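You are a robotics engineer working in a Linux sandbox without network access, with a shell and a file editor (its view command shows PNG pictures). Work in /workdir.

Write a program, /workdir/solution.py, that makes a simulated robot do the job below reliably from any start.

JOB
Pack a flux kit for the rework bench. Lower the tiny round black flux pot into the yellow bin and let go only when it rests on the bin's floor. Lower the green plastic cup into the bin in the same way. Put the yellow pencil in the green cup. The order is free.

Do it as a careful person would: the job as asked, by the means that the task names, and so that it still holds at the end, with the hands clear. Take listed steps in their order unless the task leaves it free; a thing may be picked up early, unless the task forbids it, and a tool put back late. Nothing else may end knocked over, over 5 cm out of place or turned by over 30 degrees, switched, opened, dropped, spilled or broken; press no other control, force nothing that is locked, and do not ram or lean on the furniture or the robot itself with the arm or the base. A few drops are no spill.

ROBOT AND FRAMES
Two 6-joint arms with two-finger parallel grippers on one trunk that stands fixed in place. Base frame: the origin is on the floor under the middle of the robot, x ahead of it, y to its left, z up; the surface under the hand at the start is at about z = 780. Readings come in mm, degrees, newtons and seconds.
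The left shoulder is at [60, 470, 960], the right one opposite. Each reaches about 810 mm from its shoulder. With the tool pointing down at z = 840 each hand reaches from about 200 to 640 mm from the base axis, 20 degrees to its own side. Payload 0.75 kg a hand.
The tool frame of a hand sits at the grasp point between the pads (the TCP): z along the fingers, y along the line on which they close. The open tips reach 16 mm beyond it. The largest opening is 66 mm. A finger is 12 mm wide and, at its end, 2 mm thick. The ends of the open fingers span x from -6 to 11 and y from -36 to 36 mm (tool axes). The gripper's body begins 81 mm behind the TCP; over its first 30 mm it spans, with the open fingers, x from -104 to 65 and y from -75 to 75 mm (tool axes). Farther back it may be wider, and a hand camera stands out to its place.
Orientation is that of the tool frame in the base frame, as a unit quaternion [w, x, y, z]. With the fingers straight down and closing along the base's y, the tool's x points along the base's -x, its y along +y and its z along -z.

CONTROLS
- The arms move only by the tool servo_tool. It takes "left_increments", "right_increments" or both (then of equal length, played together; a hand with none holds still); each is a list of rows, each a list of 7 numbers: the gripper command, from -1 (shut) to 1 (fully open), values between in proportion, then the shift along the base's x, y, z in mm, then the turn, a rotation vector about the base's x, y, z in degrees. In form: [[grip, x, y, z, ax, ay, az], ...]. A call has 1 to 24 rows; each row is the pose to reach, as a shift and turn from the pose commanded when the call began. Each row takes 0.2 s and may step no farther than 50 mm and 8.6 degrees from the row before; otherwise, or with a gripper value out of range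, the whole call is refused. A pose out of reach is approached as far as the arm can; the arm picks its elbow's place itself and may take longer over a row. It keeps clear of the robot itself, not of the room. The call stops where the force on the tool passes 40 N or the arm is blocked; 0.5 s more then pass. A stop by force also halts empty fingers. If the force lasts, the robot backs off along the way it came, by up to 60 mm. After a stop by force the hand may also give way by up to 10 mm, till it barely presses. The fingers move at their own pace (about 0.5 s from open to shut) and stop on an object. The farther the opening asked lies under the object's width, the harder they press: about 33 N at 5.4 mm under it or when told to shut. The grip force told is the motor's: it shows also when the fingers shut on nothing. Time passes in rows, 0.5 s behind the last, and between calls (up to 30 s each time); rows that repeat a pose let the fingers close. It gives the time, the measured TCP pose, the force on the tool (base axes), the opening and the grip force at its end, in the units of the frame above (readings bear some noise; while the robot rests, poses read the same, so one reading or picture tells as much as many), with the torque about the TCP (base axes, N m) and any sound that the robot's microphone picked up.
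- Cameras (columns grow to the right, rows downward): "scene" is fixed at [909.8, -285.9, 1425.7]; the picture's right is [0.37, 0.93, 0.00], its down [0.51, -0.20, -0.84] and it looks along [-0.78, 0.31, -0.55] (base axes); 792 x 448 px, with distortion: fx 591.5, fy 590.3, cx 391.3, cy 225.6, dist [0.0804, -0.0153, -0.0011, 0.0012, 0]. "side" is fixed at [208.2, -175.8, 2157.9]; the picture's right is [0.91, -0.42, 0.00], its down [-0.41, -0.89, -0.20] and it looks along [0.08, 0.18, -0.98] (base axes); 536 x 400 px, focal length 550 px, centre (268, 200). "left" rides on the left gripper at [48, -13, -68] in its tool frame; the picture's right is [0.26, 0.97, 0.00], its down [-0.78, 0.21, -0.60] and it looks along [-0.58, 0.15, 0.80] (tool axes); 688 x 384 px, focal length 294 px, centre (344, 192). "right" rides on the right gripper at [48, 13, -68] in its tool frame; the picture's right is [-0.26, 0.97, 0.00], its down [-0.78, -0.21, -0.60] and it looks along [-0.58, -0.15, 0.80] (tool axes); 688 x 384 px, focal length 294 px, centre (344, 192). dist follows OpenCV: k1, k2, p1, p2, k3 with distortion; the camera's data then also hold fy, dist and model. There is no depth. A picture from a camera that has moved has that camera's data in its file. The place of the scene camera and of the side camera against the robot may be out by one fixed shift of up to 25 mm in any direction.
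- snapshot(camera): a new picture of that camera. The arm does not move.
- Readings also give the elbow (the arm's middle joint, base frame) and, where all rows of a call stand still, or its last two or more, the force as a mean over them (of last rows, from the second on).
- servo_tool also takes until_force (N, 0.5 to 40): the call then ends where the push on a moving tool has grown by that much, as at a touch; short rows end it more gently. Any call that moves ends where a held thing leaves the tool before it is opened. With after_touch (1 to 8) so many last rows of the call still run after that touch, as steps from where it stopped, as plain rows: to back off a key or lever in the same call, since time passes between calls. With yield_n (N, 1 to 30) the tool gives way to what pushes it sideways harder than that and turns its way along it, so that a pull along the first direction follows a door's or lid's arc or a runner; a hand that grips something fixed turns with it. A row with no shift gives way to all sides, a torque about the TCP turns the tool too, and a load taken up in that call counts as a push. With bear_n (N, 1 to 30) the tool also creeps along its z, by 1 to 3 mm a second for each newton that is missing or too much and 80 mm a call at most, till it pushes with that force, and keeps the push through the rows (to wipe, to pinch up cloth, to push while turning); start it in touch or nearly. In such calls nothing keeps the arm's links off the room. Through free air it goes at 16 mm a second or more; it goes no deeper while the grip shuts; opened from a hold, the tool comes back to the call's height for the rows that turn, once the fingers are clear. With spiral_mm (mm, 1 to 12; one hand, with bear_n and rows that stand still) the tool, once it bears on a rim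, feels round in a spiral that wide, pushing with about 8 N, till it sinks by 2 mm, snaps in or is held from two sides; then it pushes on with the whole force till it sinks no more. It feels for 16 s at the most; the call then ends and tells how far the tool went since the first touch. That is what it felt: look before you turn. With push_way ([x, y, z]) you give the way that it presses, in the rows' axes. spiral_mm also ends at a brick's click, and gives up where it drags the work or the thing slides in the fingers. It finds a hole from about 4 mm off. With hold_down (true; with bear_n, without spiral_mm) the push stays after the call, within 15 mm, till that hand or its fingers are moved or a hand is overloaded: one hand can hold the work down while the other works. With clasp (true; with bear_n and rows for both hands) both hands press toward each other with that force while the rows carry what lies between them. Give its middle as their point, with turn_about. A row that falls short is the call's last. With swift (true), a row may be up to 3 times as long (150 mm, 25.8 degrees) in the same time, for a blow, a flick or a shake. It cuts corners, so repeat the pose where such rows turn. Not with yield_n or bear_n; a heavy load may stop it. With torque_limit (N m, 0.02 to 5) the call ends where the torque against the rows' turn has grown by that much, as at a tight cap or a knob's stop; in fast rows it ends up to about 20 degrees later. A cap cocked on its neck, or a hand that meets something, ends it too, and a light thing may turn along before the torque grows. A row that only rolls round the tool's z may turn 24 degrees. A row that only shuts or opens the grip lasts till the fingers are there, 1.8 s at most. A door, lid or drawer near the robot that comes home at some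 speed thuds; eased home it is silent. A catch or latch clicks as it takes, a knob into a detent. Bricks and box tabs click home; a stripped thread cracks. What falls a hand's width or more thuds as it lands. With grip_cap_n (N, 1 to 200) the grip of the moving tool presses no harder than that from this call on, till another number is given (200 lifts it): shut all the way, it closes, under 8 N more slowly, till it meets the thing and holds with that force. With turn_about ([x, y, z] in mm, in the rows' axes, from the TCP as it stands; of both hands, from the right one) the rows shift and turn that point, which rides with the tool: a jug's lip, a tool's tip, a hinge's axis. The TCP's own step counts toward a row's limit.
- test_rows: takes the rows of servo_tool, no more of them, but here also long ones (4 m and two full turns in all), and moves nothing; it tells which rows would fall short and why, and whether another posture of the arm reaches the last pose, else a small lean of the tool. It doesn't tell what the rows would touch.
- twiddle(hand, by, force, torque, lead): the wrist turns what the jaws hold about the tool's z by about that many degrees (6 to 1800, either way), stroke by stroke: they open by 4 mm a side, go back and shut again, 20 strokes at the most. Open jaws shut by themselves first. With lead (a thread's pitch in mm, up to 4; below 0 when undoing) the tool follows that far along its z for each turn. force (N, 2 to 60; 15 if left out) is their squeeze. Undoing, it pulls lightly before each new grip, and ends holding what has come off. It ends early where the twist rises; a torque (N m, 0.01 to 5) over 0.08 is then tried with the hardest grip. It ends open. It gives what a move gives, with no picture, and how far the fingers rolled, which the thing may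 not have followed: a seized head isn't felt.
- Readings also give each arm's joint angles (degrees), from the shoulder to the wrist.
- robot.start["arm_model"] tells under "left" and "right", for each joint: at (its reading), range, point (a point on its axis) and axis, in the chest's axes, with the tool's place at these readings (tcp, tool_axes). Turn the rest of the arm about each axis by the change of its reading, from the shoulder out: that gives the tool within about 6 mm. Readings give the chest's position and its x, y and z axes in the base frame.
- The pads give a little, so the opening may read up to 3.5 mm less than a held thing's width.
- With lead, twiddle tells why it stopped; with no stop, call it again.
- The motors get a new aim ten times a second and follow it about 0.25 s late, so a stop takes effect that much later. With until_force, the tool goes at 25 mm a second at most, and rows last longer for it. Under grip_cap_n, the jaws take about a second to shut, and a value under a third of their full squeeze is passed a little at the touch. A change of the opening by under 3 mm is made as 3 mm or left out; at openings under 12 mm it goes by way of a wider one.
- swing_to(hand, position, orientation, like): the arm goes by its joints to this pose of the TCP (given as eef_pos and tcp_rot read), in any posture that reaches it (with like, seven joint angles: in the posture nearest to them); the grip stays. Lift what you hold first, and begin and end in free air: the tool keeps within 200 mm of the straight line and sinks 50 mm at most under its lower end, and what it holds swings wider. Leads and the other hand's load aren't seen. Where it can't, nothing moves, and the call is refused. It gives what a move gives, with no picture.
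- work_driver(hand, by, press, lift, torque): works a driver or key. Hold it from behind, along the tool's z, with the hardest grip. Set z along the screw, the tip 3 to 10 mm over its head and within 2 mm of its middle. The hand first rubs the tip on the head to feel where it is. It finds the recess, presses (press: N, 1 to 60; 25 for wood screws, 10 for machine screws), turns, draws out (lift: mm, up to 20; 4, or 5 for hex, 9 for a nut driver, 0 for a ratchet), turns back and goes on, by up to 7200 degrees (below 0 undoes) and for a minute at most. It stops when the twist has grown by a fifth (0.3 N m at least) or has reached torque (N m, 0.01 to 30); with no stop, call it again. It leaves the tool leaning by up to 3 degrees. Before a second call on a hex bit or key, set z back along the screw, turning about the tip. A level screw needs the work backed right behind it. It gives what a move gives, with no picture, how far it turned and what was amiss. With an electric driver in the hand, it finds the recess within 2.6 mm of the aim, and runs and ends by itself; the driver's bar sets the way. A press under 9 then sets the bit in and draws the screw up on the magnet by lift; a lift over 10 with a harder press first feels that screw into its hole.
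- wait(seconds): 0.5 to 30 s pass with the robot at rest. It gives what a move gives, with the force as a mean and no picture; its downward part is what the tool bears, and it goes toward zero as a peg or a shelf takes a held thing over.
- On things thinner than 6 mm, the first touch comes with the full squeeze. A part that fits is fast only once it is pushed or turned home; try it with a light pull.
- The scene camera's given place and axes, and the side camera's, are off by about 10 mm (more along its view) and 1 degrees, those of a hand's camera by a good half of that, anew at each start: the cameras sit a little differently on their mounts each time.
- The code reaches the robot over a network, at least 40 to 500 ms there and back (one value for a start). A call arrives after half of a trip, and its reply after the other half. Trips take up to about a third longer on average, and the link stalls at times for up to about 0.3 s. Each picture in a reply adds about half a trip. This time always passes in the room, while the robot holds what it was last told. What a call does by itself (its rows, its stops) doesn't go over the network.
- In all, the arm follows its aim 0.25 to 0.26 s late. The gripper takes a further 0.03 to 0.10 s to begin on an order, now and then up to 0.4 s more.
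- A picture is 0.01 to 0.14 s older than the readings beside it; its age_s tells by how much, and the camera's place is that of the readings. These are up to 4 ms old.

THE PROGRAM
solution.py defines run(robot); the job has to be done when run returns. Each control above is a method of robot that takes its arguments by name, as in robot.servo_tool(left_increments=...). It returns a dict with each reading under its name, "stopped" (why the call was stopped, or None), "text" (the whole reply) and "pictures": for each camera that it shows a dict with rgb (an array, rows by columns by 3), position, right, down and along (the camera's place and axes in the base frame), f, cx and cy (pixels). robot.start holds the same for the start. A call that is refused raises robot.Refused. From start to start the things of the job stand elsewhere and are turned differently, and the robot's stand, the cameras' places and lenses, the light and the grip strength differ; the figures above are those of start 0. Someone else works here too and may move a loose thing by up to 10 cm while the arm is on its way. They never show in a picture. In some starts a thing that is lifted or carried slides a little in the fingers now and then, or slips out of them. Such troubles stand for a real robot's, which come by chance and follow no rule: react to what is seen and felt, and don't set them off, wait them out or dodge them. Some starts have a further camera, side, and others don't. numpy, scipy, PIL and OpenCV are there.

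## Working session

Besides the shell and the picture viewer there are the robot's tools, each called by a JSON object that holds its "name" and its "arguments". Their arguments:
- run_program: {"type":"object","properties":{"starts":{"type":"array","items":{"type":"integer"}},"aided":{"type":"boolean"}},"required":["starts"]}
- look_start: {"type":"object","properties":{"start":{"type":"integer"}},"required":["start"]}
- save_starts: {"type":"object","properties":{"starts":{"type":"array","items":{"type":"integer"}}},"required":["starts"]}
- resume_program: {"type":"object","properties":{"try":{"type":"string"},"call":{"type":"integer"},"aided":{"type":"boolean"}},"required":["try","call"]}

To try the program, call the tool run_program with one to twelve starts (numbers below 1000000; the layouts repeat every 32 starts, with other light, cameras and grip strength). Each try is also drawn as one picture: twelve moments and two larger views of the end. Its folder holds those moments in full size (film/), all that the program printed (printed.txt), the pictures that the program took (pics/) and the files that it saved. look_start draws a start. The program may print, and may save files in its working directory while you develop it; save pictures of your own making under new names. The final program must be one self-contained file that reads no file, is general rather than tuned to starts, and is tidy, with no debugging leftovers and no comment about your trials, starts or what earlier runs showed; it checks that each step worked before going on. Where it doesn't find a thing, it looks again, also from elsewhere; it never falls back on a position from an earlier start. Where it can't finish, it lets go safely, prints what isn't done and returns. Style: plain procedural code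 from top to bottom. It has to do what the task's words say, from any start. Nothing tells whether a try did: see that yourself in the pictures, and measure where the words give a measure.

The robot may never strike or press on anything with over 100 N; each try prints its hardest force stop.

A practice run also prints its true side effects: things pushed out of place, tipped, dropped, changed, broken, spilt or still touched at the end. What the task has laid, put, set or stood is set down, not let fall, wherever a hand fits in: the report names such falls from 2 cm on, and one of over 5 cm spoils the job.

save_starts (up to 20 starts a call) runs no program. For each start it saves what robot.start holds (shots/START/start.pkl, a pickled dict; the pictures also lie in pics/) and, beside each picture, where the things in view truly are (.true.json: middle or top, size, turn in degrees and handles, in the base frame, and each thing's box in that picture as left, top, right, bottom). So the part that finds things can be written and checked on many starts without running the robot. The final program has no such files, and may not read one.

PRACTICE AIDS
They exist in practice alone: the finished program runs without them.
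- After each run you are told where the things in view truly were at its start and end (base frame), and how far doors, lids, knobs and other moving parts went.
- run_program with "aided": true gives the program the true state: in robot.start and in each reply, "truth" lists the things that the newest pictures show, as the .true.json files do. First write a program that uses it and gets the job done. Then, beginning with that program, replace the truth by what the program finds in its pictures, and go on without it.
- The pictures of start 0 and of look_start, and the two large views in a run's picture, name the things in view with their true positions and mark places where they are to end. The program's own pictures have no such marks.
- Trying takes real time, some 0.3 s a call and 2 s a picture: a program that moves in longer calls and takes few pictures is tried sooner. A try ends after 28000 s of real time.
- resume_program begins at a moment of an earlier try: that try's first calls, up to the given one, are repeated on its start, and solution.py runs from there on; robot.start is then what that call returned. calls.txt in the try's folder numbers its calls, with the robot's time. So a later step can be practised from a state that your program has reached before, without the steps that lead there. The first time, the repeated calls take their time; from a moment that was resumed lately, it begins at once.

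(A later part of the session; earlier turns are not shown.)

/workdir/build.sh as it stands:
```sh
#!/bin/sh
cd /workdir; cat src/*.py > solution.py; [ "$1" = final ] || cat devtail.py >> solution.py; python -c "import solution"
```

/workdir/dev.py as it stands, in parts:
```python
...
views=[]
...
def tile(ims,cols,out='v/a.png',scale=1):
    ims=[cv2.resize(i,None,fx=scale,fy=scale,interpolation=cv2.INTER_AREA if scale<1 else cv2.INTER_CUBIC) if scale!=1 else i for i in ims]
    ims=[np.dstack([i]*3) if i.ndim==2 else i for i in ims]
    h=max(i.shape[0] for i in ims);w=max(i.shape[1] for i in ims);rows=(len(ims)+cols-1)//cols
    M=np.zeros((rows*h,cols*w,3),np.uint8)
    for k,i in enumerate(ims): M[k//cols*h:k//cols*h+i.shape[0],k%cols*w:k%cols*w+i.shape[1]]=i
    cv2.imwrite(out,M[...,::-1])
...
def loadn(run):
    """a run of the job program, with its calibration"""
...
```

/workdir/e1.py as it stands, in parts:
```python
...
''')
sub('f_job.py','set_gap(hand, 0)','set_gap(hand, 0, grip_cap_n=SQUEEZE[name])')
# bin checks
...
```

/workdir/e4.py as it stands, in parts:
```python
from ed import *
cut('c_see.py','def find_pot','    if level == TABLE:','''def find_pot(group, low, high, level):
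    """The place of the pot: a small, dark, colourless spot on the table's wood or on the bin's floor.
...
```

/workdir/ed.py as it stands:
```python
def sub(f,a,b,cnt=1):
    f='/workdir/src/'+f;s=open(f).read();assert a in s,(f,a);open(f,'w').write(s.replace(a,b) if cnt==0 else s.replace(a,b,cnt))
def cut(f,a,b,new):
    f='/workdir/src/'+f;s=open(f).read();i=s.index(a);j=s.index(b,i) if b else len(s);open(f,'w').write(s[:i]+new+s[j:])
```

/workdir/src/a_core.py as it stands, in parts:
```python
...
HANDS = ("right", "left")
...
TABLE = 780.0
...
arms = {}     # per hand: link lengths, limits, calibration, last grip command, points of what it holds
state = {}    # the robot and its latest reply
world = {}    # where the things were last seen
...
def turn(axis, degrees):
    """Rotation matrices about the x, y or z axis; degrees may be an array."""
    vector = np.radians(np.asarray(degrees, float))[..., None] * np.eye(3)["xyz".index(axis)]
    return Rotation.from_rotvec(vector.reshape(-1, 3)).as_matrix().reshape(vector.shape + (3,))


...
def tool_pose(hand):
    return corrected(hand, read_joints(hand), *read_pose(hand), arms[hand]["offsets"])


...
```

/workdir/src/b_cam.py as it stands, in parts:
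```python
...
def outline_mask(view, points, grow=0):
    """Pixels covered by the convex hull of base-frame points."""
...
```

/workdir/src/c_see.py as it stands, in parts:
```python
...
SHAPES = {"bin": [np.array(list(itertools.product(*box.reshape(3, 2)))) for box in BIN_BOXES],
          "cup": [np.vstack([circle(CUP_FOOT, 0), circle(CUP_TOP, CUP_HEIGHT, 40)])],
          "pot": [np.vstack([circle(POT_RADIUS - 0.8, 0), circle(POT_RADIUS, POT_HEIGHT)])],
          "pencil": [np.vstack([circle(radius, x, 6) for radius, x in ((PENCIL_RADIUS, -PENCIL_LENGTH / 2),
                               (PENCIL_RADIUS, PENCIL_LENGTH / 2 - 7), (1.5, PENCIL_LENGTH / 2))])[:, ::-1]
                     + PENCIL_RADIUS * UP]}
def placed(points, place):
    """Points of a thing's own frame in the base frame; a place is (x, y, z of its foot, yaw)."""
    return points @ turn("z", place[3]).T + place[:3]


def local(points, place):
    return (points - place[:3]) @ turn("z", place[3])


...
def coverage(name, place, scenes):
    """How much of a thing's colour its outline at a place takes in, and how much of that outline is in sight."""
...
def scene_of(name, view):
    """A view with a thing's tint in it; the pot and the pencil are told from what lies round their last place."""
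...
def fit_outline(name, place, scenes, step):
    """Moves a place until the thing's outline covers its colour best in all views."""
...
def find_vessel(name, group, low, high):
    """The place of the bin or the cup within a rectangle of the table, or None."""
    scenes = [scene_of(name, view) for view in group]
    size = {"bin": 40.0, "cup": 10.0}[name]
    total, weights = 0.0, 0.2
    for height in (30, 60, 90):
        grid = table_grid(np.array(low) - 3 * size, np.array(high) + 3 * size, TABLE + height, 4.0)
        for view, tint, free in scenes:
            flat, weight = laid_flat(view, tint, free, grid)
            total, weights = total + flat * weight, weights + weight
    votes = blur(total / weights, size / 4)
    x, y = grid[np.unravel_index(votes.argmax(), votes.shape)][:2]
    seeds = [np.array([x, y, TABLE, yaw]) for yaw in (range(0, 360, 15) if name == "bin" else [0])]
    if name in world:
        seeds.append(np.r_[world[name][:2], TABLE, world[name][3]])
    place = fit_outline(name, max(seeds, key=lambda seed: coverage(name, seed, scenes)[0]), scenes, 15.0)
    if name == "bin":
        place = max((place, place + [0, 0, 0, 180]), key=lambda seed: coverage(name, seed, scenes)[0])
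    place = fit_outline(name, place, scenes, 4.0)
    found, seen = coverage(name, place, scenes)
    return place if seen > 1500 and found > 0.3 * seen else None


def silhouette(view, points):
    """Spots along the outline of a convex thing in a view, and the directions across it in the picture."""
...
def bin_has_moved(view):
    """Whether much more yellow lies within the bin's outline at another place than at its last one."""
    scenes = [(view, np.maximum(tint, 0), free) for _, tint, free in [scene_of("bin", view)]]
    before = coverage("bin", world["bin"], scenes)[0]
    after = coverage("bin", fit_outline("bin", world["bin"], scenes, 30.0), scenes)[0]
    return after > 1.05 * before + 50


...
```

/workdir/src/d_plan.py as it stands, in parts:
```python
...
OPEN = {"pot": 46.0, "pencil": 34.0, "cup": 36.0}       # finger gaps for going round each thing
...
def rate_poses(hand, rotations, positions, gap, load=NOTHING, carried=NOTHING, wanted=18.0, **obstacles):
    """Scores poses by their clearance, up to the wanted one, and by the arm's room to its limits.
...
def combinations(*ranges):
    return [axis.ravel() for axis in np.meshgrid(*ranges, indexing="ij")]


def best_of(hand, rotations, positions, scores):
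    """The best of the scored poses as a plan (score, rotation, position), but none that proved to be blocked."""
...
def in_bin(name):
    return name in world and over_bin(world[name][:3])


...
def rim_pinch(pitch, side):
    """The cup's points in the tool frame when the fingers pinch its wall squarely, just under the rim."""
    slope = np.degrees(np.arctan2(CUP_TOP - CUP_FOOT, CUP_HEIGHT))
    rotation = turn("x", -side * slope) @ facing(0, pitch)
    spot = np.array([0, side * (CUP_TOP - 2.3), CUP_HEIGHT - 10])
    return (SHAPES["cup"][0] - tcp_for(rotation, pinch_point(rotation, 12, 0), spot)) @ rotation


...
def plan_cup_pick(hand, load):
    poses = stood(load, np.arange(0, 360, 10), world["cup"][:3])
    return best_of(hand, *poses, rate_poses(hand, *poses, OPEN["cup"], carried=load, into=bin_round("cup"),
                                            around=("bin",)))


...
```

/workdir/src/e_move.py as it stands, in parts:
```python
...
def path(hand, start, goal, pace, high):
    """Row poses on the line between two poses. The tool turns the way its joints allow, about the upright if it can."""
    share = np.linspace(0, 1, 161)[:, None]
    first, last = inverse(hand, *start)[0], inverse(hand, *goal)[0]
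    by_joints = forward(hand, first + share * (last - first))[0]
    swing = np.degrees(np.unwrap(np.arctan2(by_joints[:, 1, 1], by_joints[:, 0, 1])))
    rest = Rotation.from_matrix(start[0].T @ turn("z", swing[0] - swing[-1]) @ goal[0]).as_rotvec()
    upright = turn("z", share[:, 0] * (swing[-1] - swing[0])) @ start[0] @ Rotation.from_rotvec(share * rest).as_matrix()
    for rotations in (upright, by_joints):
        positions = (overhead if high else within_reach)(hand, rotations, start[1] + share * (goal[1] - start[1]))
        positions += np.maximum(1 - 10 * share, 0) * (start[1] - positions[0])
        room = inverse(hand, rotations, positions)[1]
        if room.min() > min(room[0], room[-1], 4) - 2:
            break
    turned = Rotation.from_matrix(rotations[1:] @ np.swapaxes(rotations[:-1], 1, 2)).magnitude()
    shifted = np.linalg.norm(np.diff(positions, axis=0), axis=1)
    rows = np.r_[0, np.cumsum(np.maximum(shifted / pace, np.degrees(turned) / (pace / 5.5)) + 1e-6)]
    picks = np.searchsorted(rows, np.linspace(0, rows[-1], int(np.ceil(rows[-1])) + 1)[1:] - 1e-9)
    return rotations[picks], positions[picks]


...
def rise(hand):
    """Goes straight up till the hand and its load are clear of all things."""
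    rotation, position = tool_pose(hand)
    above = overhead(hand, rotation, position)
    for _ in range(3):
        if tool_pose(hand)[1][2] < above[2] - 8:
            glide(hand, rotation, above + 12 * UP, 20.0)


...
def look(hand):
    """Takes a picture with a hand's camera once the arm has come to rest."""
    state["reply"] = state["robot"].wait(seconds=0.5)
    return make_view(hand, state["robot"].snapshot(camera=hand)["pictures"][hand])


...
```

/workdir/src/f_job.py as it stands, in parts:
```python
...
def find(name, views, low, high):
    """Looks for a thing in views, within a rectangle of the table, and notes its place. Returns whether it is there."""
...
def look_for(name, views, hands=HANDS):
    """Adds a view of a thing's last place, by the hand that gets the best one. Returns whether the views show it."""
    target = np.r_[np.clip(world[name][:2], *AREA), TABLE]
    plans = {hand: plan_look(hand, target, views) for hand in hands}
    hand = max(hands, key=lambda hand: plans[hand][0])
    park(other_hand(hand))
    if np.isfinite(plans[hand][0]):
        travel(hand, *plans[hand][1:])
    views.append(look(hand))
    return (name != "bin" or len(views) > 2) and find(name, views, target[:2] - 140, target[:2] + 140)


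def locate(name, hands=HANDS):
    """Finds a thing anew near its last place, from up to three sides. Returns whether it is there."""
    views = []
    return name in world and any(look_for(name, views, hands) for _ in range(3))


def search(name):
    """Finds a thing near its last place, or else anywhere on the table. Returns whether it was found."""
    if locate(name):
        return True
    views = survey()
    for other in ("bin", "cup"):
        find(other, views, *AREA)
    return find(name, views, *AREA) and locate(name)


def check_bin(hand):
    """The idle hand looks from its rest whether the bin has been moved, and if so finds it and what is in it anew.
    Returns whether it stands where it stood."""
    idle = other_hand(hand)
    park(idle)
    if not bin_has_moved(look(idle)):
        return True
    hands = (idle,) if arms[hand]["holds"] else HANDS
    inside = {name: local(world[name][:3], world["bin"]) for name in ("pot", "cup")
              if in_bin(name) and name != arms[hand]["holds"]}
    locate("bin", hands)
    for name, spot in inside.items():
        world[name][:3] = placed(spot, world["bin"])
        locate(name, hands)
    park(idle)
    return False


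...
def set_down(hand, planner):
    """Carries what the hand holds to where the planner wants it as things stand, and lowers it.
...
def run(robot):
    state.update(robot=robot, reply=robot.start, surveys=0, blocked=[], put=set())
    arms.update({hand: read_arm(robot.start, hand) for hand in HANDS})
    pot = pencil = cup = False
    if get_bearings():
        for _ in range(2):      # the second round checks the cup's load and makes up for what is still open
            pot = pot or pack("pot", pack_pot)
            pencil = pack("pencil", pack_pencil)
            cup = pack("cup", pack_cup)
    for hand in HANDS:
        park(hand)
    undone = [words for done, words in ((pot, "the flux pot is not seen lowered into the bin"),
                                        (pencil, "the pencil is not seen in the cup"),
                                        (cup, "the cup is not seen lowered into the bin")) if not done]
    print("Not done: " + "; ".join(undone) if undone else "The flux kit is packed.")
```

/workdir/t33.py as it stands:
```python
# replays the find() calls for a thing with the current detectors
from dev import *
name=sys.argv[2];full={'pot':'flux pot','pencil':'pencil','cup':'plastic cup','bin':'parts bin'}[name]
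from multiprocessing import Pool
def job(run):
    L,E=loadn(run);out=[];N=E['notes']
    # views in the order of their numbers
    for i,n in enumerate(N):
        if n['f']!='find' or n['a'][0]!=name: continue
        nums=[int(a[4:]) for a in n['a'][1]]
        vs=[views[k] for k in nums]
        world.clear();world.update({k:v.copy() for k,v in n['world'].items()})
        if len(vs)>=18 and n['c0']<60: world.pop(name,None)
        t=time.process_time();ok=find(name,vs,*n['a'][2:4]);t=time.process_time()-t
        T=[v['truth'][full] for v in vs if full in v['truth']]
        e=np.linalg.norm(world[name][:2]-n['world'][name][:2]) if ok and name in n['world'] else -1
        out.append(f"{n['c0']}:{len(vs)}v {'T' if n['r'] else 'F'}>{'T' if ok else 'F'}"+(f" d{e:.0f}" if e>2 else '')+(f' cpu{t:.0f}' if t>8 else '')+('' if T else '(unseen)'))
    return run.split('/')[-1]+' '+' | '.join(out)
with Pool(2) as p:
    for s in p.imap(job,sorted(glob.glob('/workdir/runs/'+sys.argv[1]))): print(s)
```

```bash
cd /workdir && python ev.py '019_*' | cut -c1-220 | head -150
```

```text
019_start49
  120 set_down/let_go/set_gap STOP stopped in row 1 (left hand): the force on the tool passed its limit at 40 N (the readings are from after the 
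  145 take/lower h=6 err [-1.2  3.4 -3.4]
  236 set_down/let_go/set_gap: pot [559, -296, 792]->[560, -292, 791] yaw 105->106 tilt 0->12
  240 FAIL pack ['pot', 'fn'] 
  240 FAIL search ['pot'] 
  240 FAIL locate ['pot'] 
  240 FAIL look_for ['pot'] 
  244 FAIL look_for ['pot'] 
  249 FAIL look_for ['pot'] 
  307 FAIL pack ['pencil', 'fn'] 
  343 FAIL put_in_cup ['left'] 
  350 FAIL check_bin ['left'] 
  352 bin_has_moved None
  352 FAIL look_for ['bin'] 
  357 FAIL look_for ['bin'] 
  373 FAIL check_bin ['left'] 
  375 bin_has_moved None
  375 FAIL look_for ['bin'] 
  381 FAIL look_for ['bin'] 
  397 FAIL check_bin ['left'] 
  399 bin_has_moved None
  399 FAIL look_for ['bin'] 
  405 FAIL look_for ['bin'] 
  421 FAIL check_bin ['left'] 
  423 bin_has_moved None
  423 FAIL look_for ['bin'] 
  429 FAIL look_for ['bin'] 
  444 FAIL set_down ['left', 'fn'] 
  447 FAIL check_bin ['left'] 
  449 bin_has_moved None
  449 FAIL look_for ['bin'] 
  454 FAIL look_for ['bin'] 
  466 FAIL check_bin ['left'] 
  468 bin_has_moved None
  468 FAIL look_for ['bin'] 
  473 FAIL look_for ['bin'] 
  485 FAIL check_bin ['left'] 
  487 bin_has_moved None
  487 FAIL look_for ['bin'] 
  492 FAIL look_for ['bin'] 
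  504 FAIL check_bin ['left'] 
  506 bin_has_moved None
  506 FAIL look_for ['bin'] 
  511 FAIL look_for ['bin'] 
  523 FAIL check_bin ['left'] 
  525 bin_has_moved None
  525 FAIL look_for ['bin'] 
  530 FAIL look_for ['bin'] 
  783 ['heard: thud']
  783 pack_pencil/give_up/let_go/set_gap: pencil in hand [-10.   3.  40.]->[23. -7. 63.] tilt 31->120 gap 14.9
  786 FAIL is_packed ['pencil'] 
  789 FAIL pencil_in_cup ['view112'] 
  794 FAIL pencil_in_cup ['view113'] 
  797 FAIL pencil_in_cup ['view114'] 
  806 FAIL check_bin ['left'] 
  808 bin_has_moved None
  808 FAIL look_for ['bin'] 
  812 FAIL look_for ['bin'] 
  824 FAIL is_packed ['pencil'] 
  827 FAIL pencil_in_cup ['view121'] 
  832 FAIL pencil_in_cup ['view122'] 
  835 FAIL pencil_in_cup ['view123'] 
  844 FAIL check_bin ['left'] 
  846 bin_has_moved None
  846 FAIL look_for ['bin'] 
  850 FAIL look_for ['bin'] 
  862 FAIL is_packed ['pencil'] 
  865 FAIL pencil_in_cup ['view130'] 
  870 FAIL pencil_in_cup ['view131'] 
  873 FAIL pencil_in_cup ['view132'] 
  882 FAIL check_bin ['left'] 
  884 bin_has_moved None
  884 FAIL look_for ['bin'] 
  888 FAIL look_for ['bin'] 
  900 FAIL is_packed ['pencil'] 
  903 FAIL pencil_in_cup ['view139'] 
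  908 FAIL pencil_in_cup ['view140'] 
  911 FAIL pencil_in_cup ['view141'] 
  920 FAIL check_bin ['left'] 
  922 bin_has_moved None
  922 FAIL look_for ['bin'] 
  926 FAIL look_for ['bin'] 
  938 FAIL is_packed ['pencil'] 
  941 FAIL pencil_in_cup ['view148'] 
  946 FAIL pencil_in_cup ['view149'] 
  949 FAIL pencil_in_cup ['view150'] 
  958 FAIL check_bin ['left'] 
  960 bin_has_moved None
  960 FAIL look_for ['bin'] 
  964 FAIL look_for ['bin'] 
  976 FAIL is_packed ['pencil'] 
  979 FAIL pencil_in_cup ['view157'] 
  984 FAIL pencil_in_cup ['view158'] 
  987 FAIL pencil_in_cup ['view159'] 
  996 FAIL check_bin ['left'] 
  998 bin_has_moved None
  998 FAIL look_for ['bin'] 
  1002 FAIL look_for ['bin'] 
  1014 FAIL is_packed ['pencil'] 
  1017 FAIL pencil_in_cup ['view166'] 
  1022 FAIL pencil_in_cup ['view167'] 
  1025 FAIL pencil_in_cup ['view168'] 
  1034 FAIL check_bin ['left'] 
  1036 bin_has_moved None
  1036 FAIL look_for ['bin'] 
  1040 FAIL look_for ['bin'] 
  1052 FAIL is_packed ['pencil'] 
  1055 FAIL pencil_in_cup ['view175'] 
  1060 FAIL pencil_in_cup ['view176'] 
  1063 FAIL pencil_in_cup ['view177'] 
  1063 FAIL pack ['cup', 'fn'] 
  1070 FAIL check_bin ['left'] 
  1072 bin_has_moved None
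  1072 FAIL look_for ['bin'] 
  1076 FAIL look_for ['bin'] 
  1094 FAIL check_bin ['left'] 
  1096 bin_has_moved None
  1096 FAIL look_for ['bin'] 
  1100 FAIL look_for ['bin'] 
  1118 FAIL check_bin ['left'] 
  1120 bin_has_moved None
  1120 FAIL look_for ['bin'] 
  1124 FAIL look_for ['bin'] 
  1142 FAIL check_bin ['left'] 
  1144 bin_has_moved None
  1144 FAIL look_for ['bin'] 
  1148 FAIL look_for ['bin'] 
  1166 FAIL check_bin ['left'] 
  1168 bin_has_moved None
  1168 FAIL look_for ['bin'] 
  1172 FAIL look_for ['bin'] 
  1190 FAIL check_bin ['left'] 
  1192 bin_has_moved None
  1192 FAIL look_for ['bin'] 
  1196 FAIL look_for ['bin'] 
  1214 FAIL check_bin ['left'] 
  1216 bin_has_moved None
  1216 FAIL look_for ['bin'] 
  1220 FAIL look_for ['bin'] 
  1238 FAIL check_bin ['left'] 
  1240 bin_has_moved None
  1240 FAIL look_for ['bin'] 
  1244 FAIL look_for ['bin'] 
019_start64
  113 set_down/let_go/set_gap: pencil [550, 108, 784]->[546, 117, 784] yaw 135->135 tilt 27->0
  114 set_down/let_go/rise: pencil [546, 117, 784]->[543, 119, 784] yaw 135->135 tilt 0->0
  243 set_down/let_go/rise: pencil [251, 334, 784]->[249, 336, 784] yaw 14->14 tilt 0->0
  300 FAIL pack ['pot', 'fn'] 
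  300 FAIL search ['pot'] 
```

View /workdir/runs/019_start49/film.png

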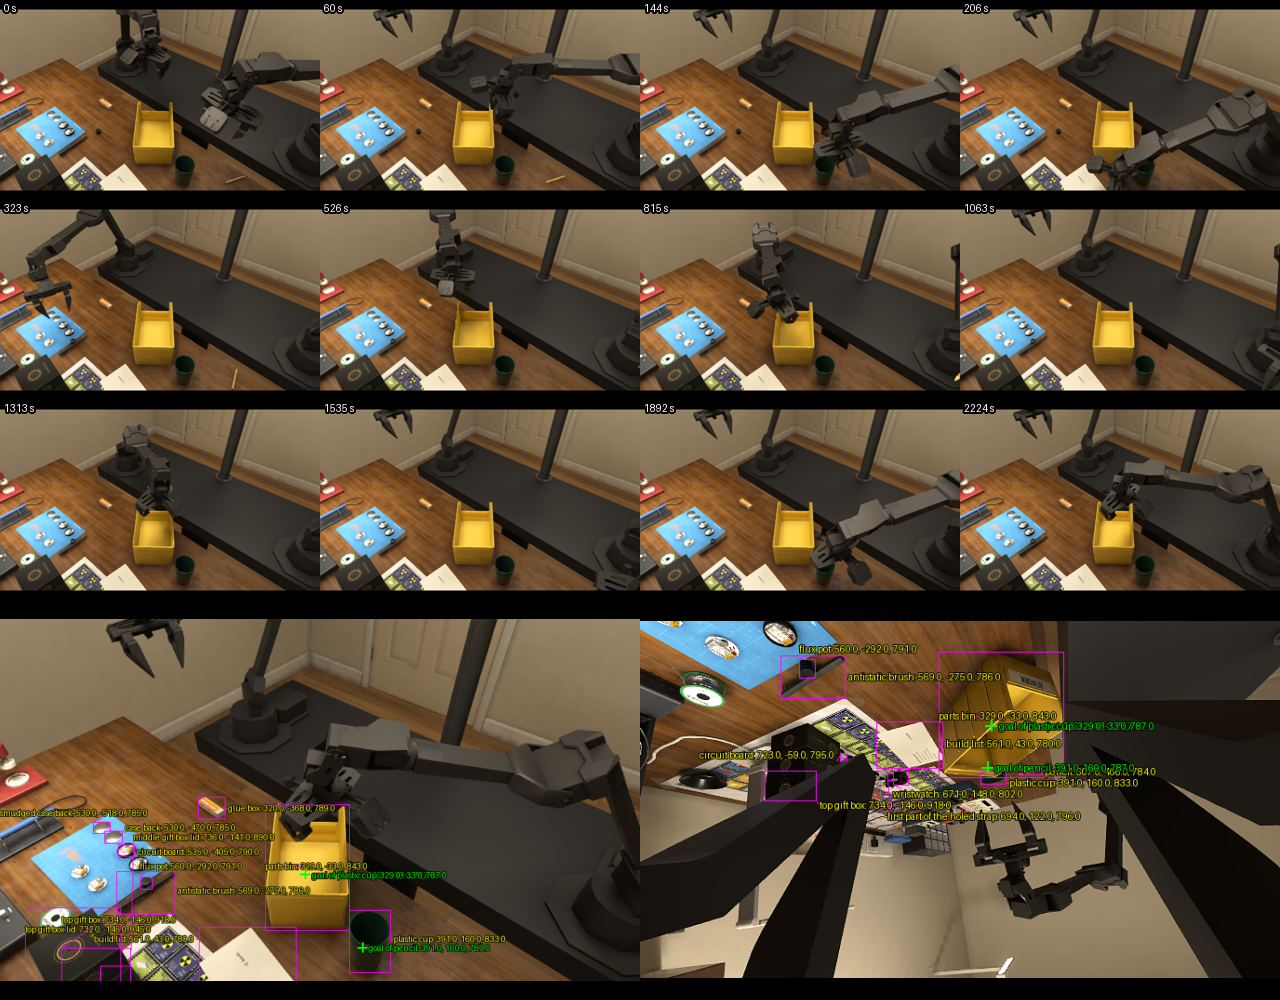

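```bash
cd /workdir && cat > t41.py <<'EOF'
from dev import *
L,E=loadn(sys.argv[1]);ims=[]
lo,hi=map(int,sys.argv[2:4])
for n in E['notes']:
    if not lo<=n['c0']<=hi: continue
    if n['f']=='find' and n['a'][0]=='bin': print(n['c0'],'find',len(n['a'][1]),n['r'],n['world']['bin'].round(1))
    if n['f']=='bin_has_moved':
        v=views[int(n['a'][0][4:])];world.clear();world.update(n['world'])
        scenes = [(v, np.maximum(tint, 0), free) for _, tint, free in [scene_of("bin", v)]]
        p=fit_outline("bin", world["bin"], scenes, 30.0)
        b,a=coverage("bin", world["bin"], scenes)[0],coverage("bin",p,scenes)[0]
        print(n['c0'],'moved',n['r'],v['hand'],world['bin'].round(1),p.round(1),round(b),round(a),round(a/b,3))
        im=v['rgb'].copy()
        for q,c in((world['bin'],(255,0,0)),(p,(0,0,255))):
            m=np.zeros(im.shape[:2],np.uint8)
            for part in SHAPES['bin']: m|=outline_mask(v,placed(part,q))
            cv2.drawContours(im,cv2.findContours(m,cv2.RETR_LIST,cv2.CHAIN_APPROX_NONE)[0],-1,c,1)
        ims.append(im)
tile(ims[:4],2)
EOF
python t41.py 019_start49 320 425
```

```text
328 moved False right [326.4 -33.8 780.  308.3] [329.3 -29.8 780.  308.6] 10524 10545 1.002
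346 moved False right [326.4 -33.8 780.  308.3] [329.4 -30.5 780.  307.7] 10542 10558 1.002
352 moved True right [351.4 -78.8 780.  320.3] [329.  -30.3 780.  308.1] 8783 10547 1.201
366 find 3 True [350.9 -15.9 780.  129. ]
375 moved True right [350.9 -15.9 780.  129. ] [328.6 -28.8 780.  127.7] 9249 10159 1.098
390 find 3 True [348.9 -16.8 780.  128.2]
399 moved True right [348.9 -16.8 780.  128.2] [329.5 -29.7 780.  127.7] 9323 10159 1.09
414 find 3 True [348.6 -16.7 780.  128.5]
423 moved True right [348.6 -16.7 780.  128.5] [328.9 -29.3 780.  127.1] 9302 10104 1.086
```

View /workdir/v/a.png

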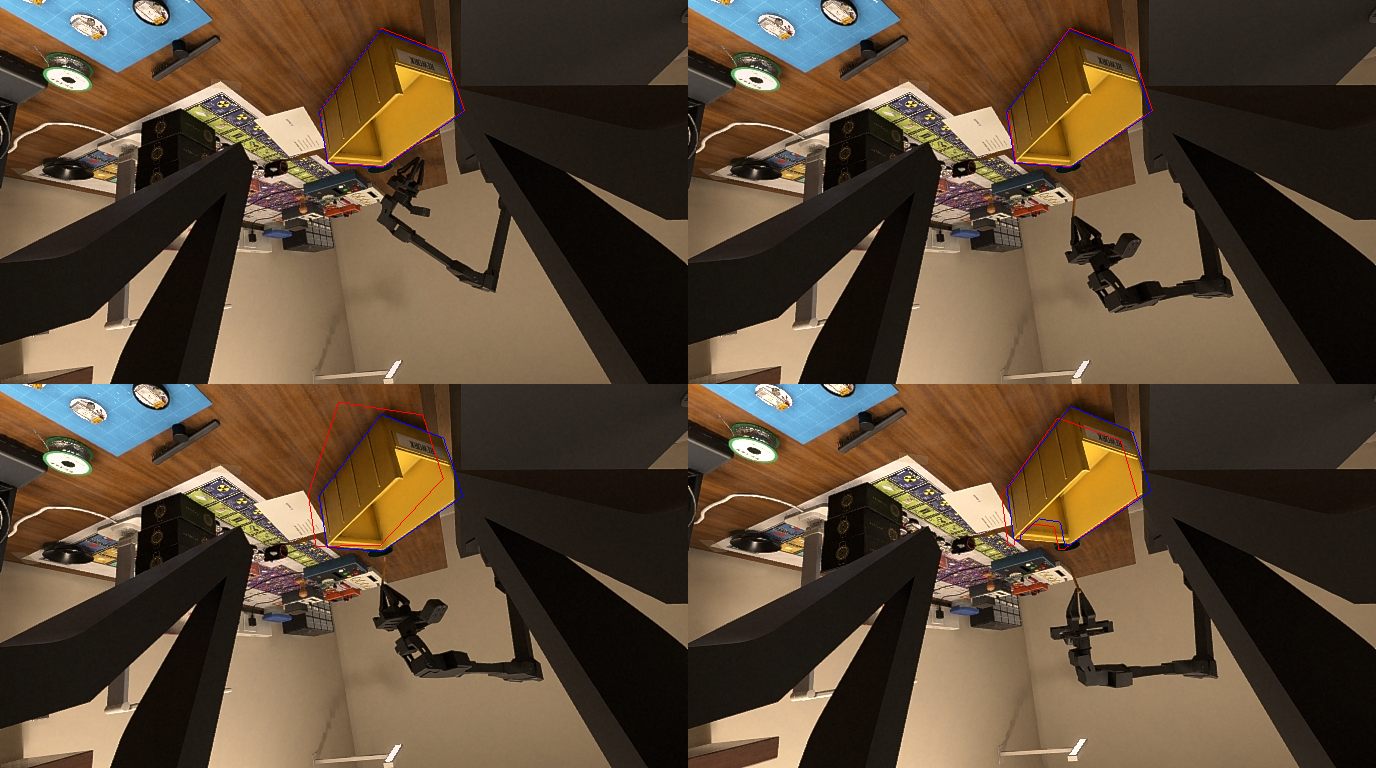

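```bash
cd /workdir && cat > e5.py <<'EOF'
from ed import *
cut('c_see.py','    place = fit_outline(name, max(seeds','    found, seen = coverage(name, place, scenes)\n    return place if seen','''    def best(places):
        return max(places, key=lambda place: coverage(name, place, scenes)[0])

    place = fit_outline(name, best(seeds), scenes, 15.0)
    if name == "bin":
        place = best([place, fit_outline(name, place + [0, 0, 0, 180], scenes, 25.0)])
    place = fit_outline(name, place, scenes, 4.0)
''')
sub('c_see.py','''world[name][3]])
    def best''','''world[name][3]])

    def best''')
sub('f_job.py','return (name != "bin" or len(views) > 2) and find(name','return find(name')
sub('f_job.py','''    if not bin_has_moved(look(idle)):
        return True
''','''    views = [look(idle)]
    if not bin_has_moved(views[0]):
        return True
''')
sub('f_job.py','''    locate("bin", hands)
''','''    for _ in range(3):
        look_for("bin", views, hands)
''')
EOF
python e5.py; cat > t42.py <<'EOF'
# bin relocation replay (with and without the rest view), and the ratio of bin_has_moved
from dev import *
from multiprocessing import Pool
def job(run):
    L,E=loadn(run);out=[];r=[];last=None;cnt=0
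    for n in E['notes']:
        if n['f']=='bin_has_moved':
            last=v=views[int(n['a'][0][4:])];world.clear();world.update(n['world'])
            if not n['r']:
                scenes = [(v, np.maximum(tint, 0), free) for _, tint, free in [scene_of("bin", v)]]
                p=fit_outline("bin", world["bin"], scenes, 30.0)
                b,a=coverage("bin", world["bin"], scenes)[0],coverage("bin",p,scenes)[0];r.append((a/b,b))
        if n['f']=='find' and n['a'][0]=='bin' and len(n['a'][1])==3 and cnt<5:
            cnt+=1;vs=[views[int(a[4:])] for a in n['a'][1]]
            for g in (vs,[last]+vs[:1],[last]+vs):
                world.clear();world.update(n['world']);world.pop('bin')
                out.append(str(find_vessel('bin',g,*n['a'][2:4]).round()))
            out.append('\n')
    r=np.array(r)
    return run.split('/')[-1]+f' max ratio {r[:,0].max():.3f} min area {r[:,1].min():.0f} '+' '.join(out)
with Pool(2) as p:
    for s in p.imap(job,sorted(glob.glob('/workdir/runs/'+sys.argv[1]))): print(s)
EOF
python t42.py '01[129]_*'
```

```text
011_start1 max ratio 1.014 min area 4853 
011_start11 max ratio 1.005 min area 8731 
011_start13 max ratio 1.018 min area 5091 
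011_start14 max ratio 1.010 min area 8514 
011_start15 max ratio 1.012 min area 6356 
011_start2 max ratio 1.013 min area 6024 
011_start3 max ratio 1.016 min area 5924 
011_start4 max ratio 1.018 min area 7349 
011_start6 max ratio 1.033 min area 3782 
011_start7 max ratio 1.018 min area 4959 
011_start8 max ratio 1.013 min area 5419 
011_start9 max ratio 1.009 min area 4879 
012_start16 max ratio 1.009 min area 7175 
012_start17 max ratio 1.006 min area 7466 
012_start18 max ratio 1.019 min area 5504 
012_start19 max ratio 1.011 min area 5035 
012_start32 max ratio 1.003 min area 7100 
012_start33 max ratio 1.011 min area 5420 
012_start34 max ratio 1.007 min area 6508 
012_start35 max ratio 1.008 min area 6121 
012_start36 max ratio 1.016 min area 7697 
012_start37 max ratio 1.010 min area 4342 
012_start38 max ratio 1.045 min area 3773 
012_start39 max ratio 1.013 min area 5006 
019_start49 max ratio 1.005 min area 6979 [328. -34. 780. 308.] [330. -32. 780. 309.] [329. -33. 780. 308.] 
 [329. -32. 780. 308.] [324.  14. 780. 190.] [329. -32. 780. 308.] 
 [329. -32. 780. 308.] [324.  10. 780. 191.] [329. -32. 780. 309.] 
 [329. -32. 780. 308.] [320.  -3. 780. 257.] [329. -32. 780. 308.] 
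 [329. -32. 780. 308.] [321.  -3. 780. 256.] [329. -32. 780. 308.] 

019_start64 max ratio 1.015 min area 7599 [366. -51. 780. 519.] [366. -51. 780. 519.] [366. -51. 780. 159.] 
 [391. -75. 780.  94.] [353. -77. 780. 339.] [363. -52. 780. 159.] 
 [366. -52. 780. 159.] [366. -51. 780. 159.] [366. -52. 780. 159.] 
```

```bash
cd /workdir && cat > e6.py <<'EOF'
from ed import *
cut('c_see.py','    seeds = [np.array([x, y, TABLE, yaw])','    found, seen = coverage(name, place, scenes)\n    return place if seen','''    seeds = [np.array([x, y, TABLE, yaw]) for yaw in (range(0, 360, 45) if name == "bin" else [0])]
    if name in world:
        seeds.append(np.r_[world[name][:2], TABLE, world[name][3]])
    fits = [fit_outline(name, seed, scenes, 15 + size / 4) for seed in seeds]
    place = fit_outline(name, max(fits, key=lambda fit: coverage(name, fit, scenes)[0]), scenes, 4.0)
''')
sub('c_see.py','after > 1.05 * before + 50','after > state["alarm"] * before + 50')
cut('f_job.py','    hands = (idle,) if arms','    for name, spot in inside','''    hands, before = (idle,) if arms[hand]["holds"] else HANDS, world["bin"]
    inside = {name: local(world[name][:3], before) for name in ("pot", "cup")
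              if in_bin(name) and name != arms[hand]["holds"]}
    for _ in range(3):
        look_for("bin", views, hands)
    if np.linalg.norm(world["bin"][:2] - before[:2]) < 12:
        state["alarm"] += 0.05      # it was a false alarm, which must not hold the job up again and again
''')
sub('f_job.py','surveys=0, blocked','surveys=0, alarm=1.05, blocked')
EOF
python e6.py; python t42.py '019_*'; python t33.py '012_*' bin;  python t33.py '012_start1*' cup
```

```text
019_start49 max ratio 1.005 min area 6979 [328. -33. 780. -52.] [330. -32. 780. 309.] [328. -33. 780. 308.] 
 [329. -32. 780. 308.] [330. -32. 780. 309.] [329. -32. 780. 308.] 
 [329. -32. 780. 308.] [330. -32. 780. 309.] [329. -32. 780. 309.] 
 [329. -32. 780. 308.] [330. -32. 780. 309.] [329. -32. 780. 308.] 
 [329. -32. 780. 308.] [330. -32. 780. 309.] [329. -32. 780. 308.] 

019_start64 max ratio 1.015 min area 7599 [366. -51. 780. 159.] [366. -51. 780. 159.] [366. -51. 780. 159.] 
 [363. -52. 780. 159.] [363. -52. 780. 159.] [363. -52. 780. 159.] 
 [365. -53. 780. 159.] [366. -51. 780. 159.] [366. -52. 780. 159.] 

012_start16 57:18v T>T cpu25 | 214:18v T>T cpu26
012_start17 57:18v T>T cpu26
012_start18 57:18v T>T cpu26
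012_start19 57:18v T>T cpu23
012_start32 57:18v T>T cpu22
012_start33 57:18v T>T cpu17
012_start34 57:18v T>T cpu14
012_start35 57:18v T>T cpu12
012_start36 57:18v T>T cpu16
012_start37 57:18v T>T cpu13
012_start38 57:18v T>T cpu15
012_start39 57:18v T>T cpu12
012_start16 57:18v T>T | 214:18v T>T | 217:1v T>T | 272:1v T>T | 275:1v T>T | 336:1v T>T | 346:1v T>T | 349:1v T>T
012_start17 57:18v T>T | 119:1v T>T | 155:1v T>T | 208:1v T>T | 211:1v T>T | 271:1v T>T | 277:1v T>T | 280:1v T>T
012_start18 57:18v T>T | 125:1v T>T | 190:1v T>T | 247:1v T>T | 250:1v T>T | 312:1v T>T | 318:1v T>T | 321:1v T>T
012_start19 57:18v T>T | 135:1v T>T | 192:1v T>T | 195:1v T>T | 255:1v T>T | 261:1v T>T | 264:1v T>T
```

```bash
cd /workdir && python - <<'EOF'
from dev import *
L,E=loadn('019_start49')
for k in list(range(106,124))+list(range(140,158)):
    name,kw,d=L[k]
    if name=='snapshot': continue
    state['reply']=d
    inc=kw.get('left_increments')
    print(k,name,None if inc is None else (len(inc),inc[-1][:4]),tool_pose('left')[1].round(1),d['left_contact_force'],d['left_finger_gap'],d['left_grasp_force'],kw.get('grip_cap_n'),(d.get('stopped') or '')[:60])
print(L[120][2]['text'])
EOF
```

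```text
106 wait None [503.  120.2 805. ] [4.5, -3.6, 4.0] 6.3 26.5 None 
108 servo_tool (1, [-1.0, 0.0, 0.0, -1.5]) [502.8 120.6 802.5] [-1.3, 1.0, 5.3] 6.3 26.6 None 
109 servo_tool (1, [-1.0, 0.0, 0.0, -1.5]) [502.9 120.5 802. ] [0.4, -0.5, 5.1] 6.3 26.8 None 
110 servo_tool (1, [-1.0, 0.0, 0.0, -1.5]) [503.1 120.5 800.6] [1.9, -1.9, 6.0] 6.3 25.8 None 
111 servo_tool (1, [-1.0, 0.0, 0.0, -1.5]) [503.1 120.6 798.9] [-0.2, -0.7, 5.8] 6.3 26.0 None 
112 servo_tool (1, [-1.0, 0.0, 0.0, -1.5]) [502.5 121.  796.8] [5.5, -3.6, 4.5] 6.3 25.8 None 
113 servo_tool (1, [-1.0, 0.0, 0.0, -1.5]) [502.7 120.9 796.5] [1.8, -1.6, 8.2] 6.3 25.6 None 
114 servo_tool (1, [-1.0, 0.0, 0.0, -1.5]) [502.7 120.9 796.4] [-0.6, 0.4, 9.9] 6.3 26.2 None 
115 servo_tool (1, [-1.0, 0.0, 0.0, -1.5]) [503.  120.7 796.4] [-4.0, 2.1, 10.9] 6.3 25.7 None 
116 servo_tool (1, [-1.0, 0.0, 0.0, 4.1]) [503.3 120.5 796.3] [-9.7, 8.2, 6.6] 6.3 25.9 None 
117 servo_tool (2, [-0.545, 0.0, 0.0, 0.0]) [503.1 120.3 796.3] [-9.3, 6.6, 6.6] 14.9 0.0 None 
118 servo_tool (9, [-0.545, -8.193, 7.115, 171.809]) [494.1 129.4 938.6] [0.3, 0.8, -8.8] 15.2 0.1 None 
119 servo_tool (2, [-0.545, 0.207, -2.085, 29.309]) [496.7 127.1 968.4] [2.6, -2.6, -6.9] 15.2 0.1 None 
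120 servo_tool (2, [1.0, 0.0, 0.0, 0.0]) [496.9 126.7 973.4] [-3.3, 3.6, -3.1] 66.0 0.1 None stopped in row 1 (left hand): the force on the tool passed i
121 servo_tool (20, [1.0, -16.118, 8.606, -1.165]) [481.4 134.6 979. ] [5.6, -4.1, 6.2] 66.0 0.0 None 
122 servo_tool (20, [1.0, -9.24, 5.833, -1.339]) [470.4 143.6 963.6] [-11.6, 10.3, -7.0] 66.0 0.0 None 
123 servo_tool (16, [1.0, 18.722, -21.027, 7.922]) [489.9 118.9 963.8] [22.8, -22.9, 4.6] 66.0 0.0 None 
140 servo_tool (3, [0.03, 2.937, -1.754, -17.097]) [503.3 109.4 827.5] [-8.6, 4.4, 4.3] 34.3 0.0 None 
141 wait None [503.5 109.4 827.4] [-7.8, 5.8, 4.1] 34.3 0.1 None 
143 servo_tool (3, [0.03, -0.415, 3.564, -11.686]) [504.9 111.8 818.7] [4.4, -4.2, 5.4] 34.3 0.1 None 
144 servo_tool (3, [0.03, -1.71, 1.199, -10.976]) [502.8 113.8 807.6] [4.8, -3.4, 5.5] 34.3 0.1 None 
145 servo_tool (1, [0.03, 0.442, -0.734, -3.871]) [502.  116.4 800.3] [-12.7, 11.4, 2.7] 34.3 0.0 None 
146 servo_tool (2, [-0.591, 0.0, 0.0, 0.0]) [501.8 115.7 799.2] [-10.9, 9.9, 4.7] 14.2 0.0 None 
147 servo_tool (1, [-0.591, 0.0, 0.0, -1.5]) [501.8 115.5 799.3] [-4.0, 3.3, 5.0] 14.2 0.1 None 
148 servo_tool (1, [-0.591, 0.0, 0.0, -1.5]) [502.  115.6 798.2] [-5.5, 3.5, 4.6] 14.2 0.0 None 
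149 servo_tool (1, [-0.591, 0.0, 0.0, -1.5]) [502.9 114.7 798.1] [3.1, -2.2, 6.6] 14.2 0.0 None 
150 servo_tool (1, [-0.591, 0.0, 0.0, -1.5]) [503.  114.7 798.1] [-1.5, 0.9, 9.4] 14.2 0.1 None 
151 servo_tool (1, [-0.591, 0.0, 0.0, -1.5]) [503.  114.7 798. ] [-1.5, 0.8, 9.7] 14.2 0.2 None 
152 servo_tool (1, [-0.591, 0.0, 0.0, 8.217]) [502.5 114.9 798.1] [-10.5, 7.9, 1.8] 14.2 0.4 None 
153 servo_tool (2, [-1.0, 0.0, 0.0, 0.0]) [501.1 115.9 798.3] [-11.4, 7.9, 2.1] 6.3 25.9 12 
154 servo_tool (9, [-1.0, 1.935, 1.061, 171.886]) [501.9 114.2 944.9] [-2.1, 1.3, -9.9] 6.3 25.4 None 
155 servo_tool (2, [-1.0, -0.665, 1.661, 25.386]) [503.9 114.1 969.9] [-1.4, 1.5, -9.2] 6.3 25.7 None 
156 servo_tool (24, [-1.0, -240.365, 195.028, -10.579]) [265.  305.9 986.6] [13.2, -6.3, -0.1] 6.3 25.8 None 
157 wait None [263.9 306.6 986.4] [10.0, -5.0, -1.8] 6.3 25.1 None 
time: 172.9
left_eef_pos: [498.2, 130.7, 972.1]
left_tcp_rot: [-0.024, 0.876, -0.482, 0.006]
left_contact_force: [-3.3, 3.6, -3.1]
left_mean force: [21.33, -16.79, 2.55]
left_ft_torque: [-0.16, -0.04, -0.06]
left_finger_gap: 66.0
left_grasp_force: 0.1
left_joint angles: [38.8, 45.9, 0.0, 35.3, -2.9, 98.5, 160.7]
left_elbow: [260.0, 308.9, 1125.9]
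right_eef_pos: [280.3, -472.4, 1122.5]
right_tcp_rot: [0.23, -0.61, 0.729, 0.209]
right_contact_force: [-0.1, 0.2, -0.2]
right_mean force: [-0.17, 0.26, -0.08]
right_ft_torque: [-0.01, 0.02, -0.03]
right_finger_gap: 66.0
right_grasp_force: 0.0
right_joint angles: [-30.4, -23.0, 0.0, 108.4, 34.7, 106.9, -103.5]
right_elbow: [6.1, -438.0, 1258.9]
left joints allow a turn about the tool's z of: [330.0, -10.0]
chest position: [0.0, 0.0, 960.1]
chest axes: [[1.0, 0.0, 0.0], [0.0, 1.0, 0.0], [0.0, 0.0, 1.0]]
stops so far: 1, the hardest at 40 N
stopped in row 1 (left hand): the force on the tool passed its limit at 40 N (the readings are from after the stop); the commanded pose is now the measured one
```

```bash
cd /workdir && ./build.sh final && awk 'length>120{print FILENAME": "FNR": "length": "$0}' src/*.py; python -m pyflakes solution.py 2>&1 | head; python - <<'EOF'
import re,ast
s=open('/workdir/solution.py').read()
t=ast.parse(s)
names=[n.name for n in t.body if isinstance(n,ast.FunctionDef)]+[x.id for n in t.body if isinstance(n,ast.Assign) for tg in n.targets for x in ast.walk(tg) if isinstance(x,ast.Name)]
for n in names:
    if len(re.findall(r'\b'+n+r'\b',s))<2: print('unused',n)
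EOF
```

```text
src/c_see.py: 199: 121:             spots, across = (np.vstack(part)[::2] for part in zip(silhouette(view, shape), silhouette(view, shape[24:])))
src/d_plan.py: 179: 125:     flip, pitch, roll, along = combinations([0, 180], [-45, -30, -15, 0, 15, 30], [-16, -8, 0, 8, 16], [-26, -13, 0, 13, 26])
src/d_plan.py: 182: 121:     scores = rate_poses(hand, *takes, OPEN["pencil"], wanted=14) - 0.05 * abs(pitch) - 0.1 * abs(along) - 0.3 * abs(roll)
src/e_move.py: 51: 121:     upright = turn("z", share[:, 0] * (swing[-1] - swing[0])) @ start[0] @ Rotation.from_rotvec(share * rest).as_matrix()
src/f_job.py: 247: 121:     grips = [(hand, pitch, rim_pinch(pitch, side)) for hand in HANDS for pitch in (0, -15, -30, -40) for side in (1, -1)]
src/f_job.py: 254: 121:     if not (take(hand, "cup", plan_cup_pick(hand, load)) and set_down(hand, lambda: plan_set(hand, arms[hand]["load"]))):
python3.13: No module named pyflakes
unused run
```

```bash
cd /workdir && cat > e7.py <<'EOF'
from ed import *
sub('c_see.py','''            spots, across = (np.vstack(part)[::2] for part in zip(silhouette(view, shape), silhouette(view, shape[24:])))
''','''            outline, rim = silhouette(view, shape), silhouette(view, shape[24:])
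            spots, across = (np.vstack(part)[::2] for part in zip(outline, rim))
''')
sub('d_plan.py','combinations([0, 180], [-45, -30, -15, 0, 15, 30], [-16, -8, 0, 8, 16], [-26, -13, 0, 13, 26])','combinations([0, 180], range(-45, 31, 15), range(-16, 17, 8), range(-26, 27, 13))')
sub('d_plan.py','''    scores = rate_poses(hand, *takes, OPEN["pencil"], wanted=14) - 0.05 * abs(pitch) - 0.1 * abs(along) - 0.3 * abs(roll)
    take = best_of(hand, *takes, scores)
''','''    awkward = 0.05 * abs(pitch) + 0.1 * abs(along) + 0.3 * abs(roll)
    take = best_of(hand, *takes, rate_poses(hand, *takes, OPEN["pencil"], wanted=14) - awkward)
''')
cut('e_move.py','    rest = Rotation.from_matrix(start[0].T','    for rotations in (upright','''    swing -= swing[0]
    rest = Rotation.from_matrix(start[0].T @ turn("z", -swing[-1]) @ goal[0]).as_rotvec()
    upright = turn("z", share[:, 0] * swing[-1]) @ start[0] @ Rotation.from_rotvec(share * rest).as_matrix()
''')
sub('f_job.py','''    grips = [(hand, pitch, rim_pinch(pitch, side)) for hand in HANDS for pitch in (0, -15, -30, -40) for side in (1, -1)]
''','''    grips = [(hand, pitch, rim_pinch(pitch, side))
             for hand in HANDS for pitch in (0, -15, -30, -40) for side in (1, -1)]
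''')
sub('f_job.py','''    if not (take(hand, "cup", plan_cup_pick(hand, load)) and set_down(hand, lambda: plan_set(hand, arms[hand]["load"]))):
''','''    held = take(hand, "cup", plan_cup_pick(hand, load))
    if not (held and set_down(hand, lambda: plan_set(hand, arms[hand]["load"]))):
''')
EOF
python e7.py; ./build.sh; cp -r src bak/src_020
```

```text
(no output)
```

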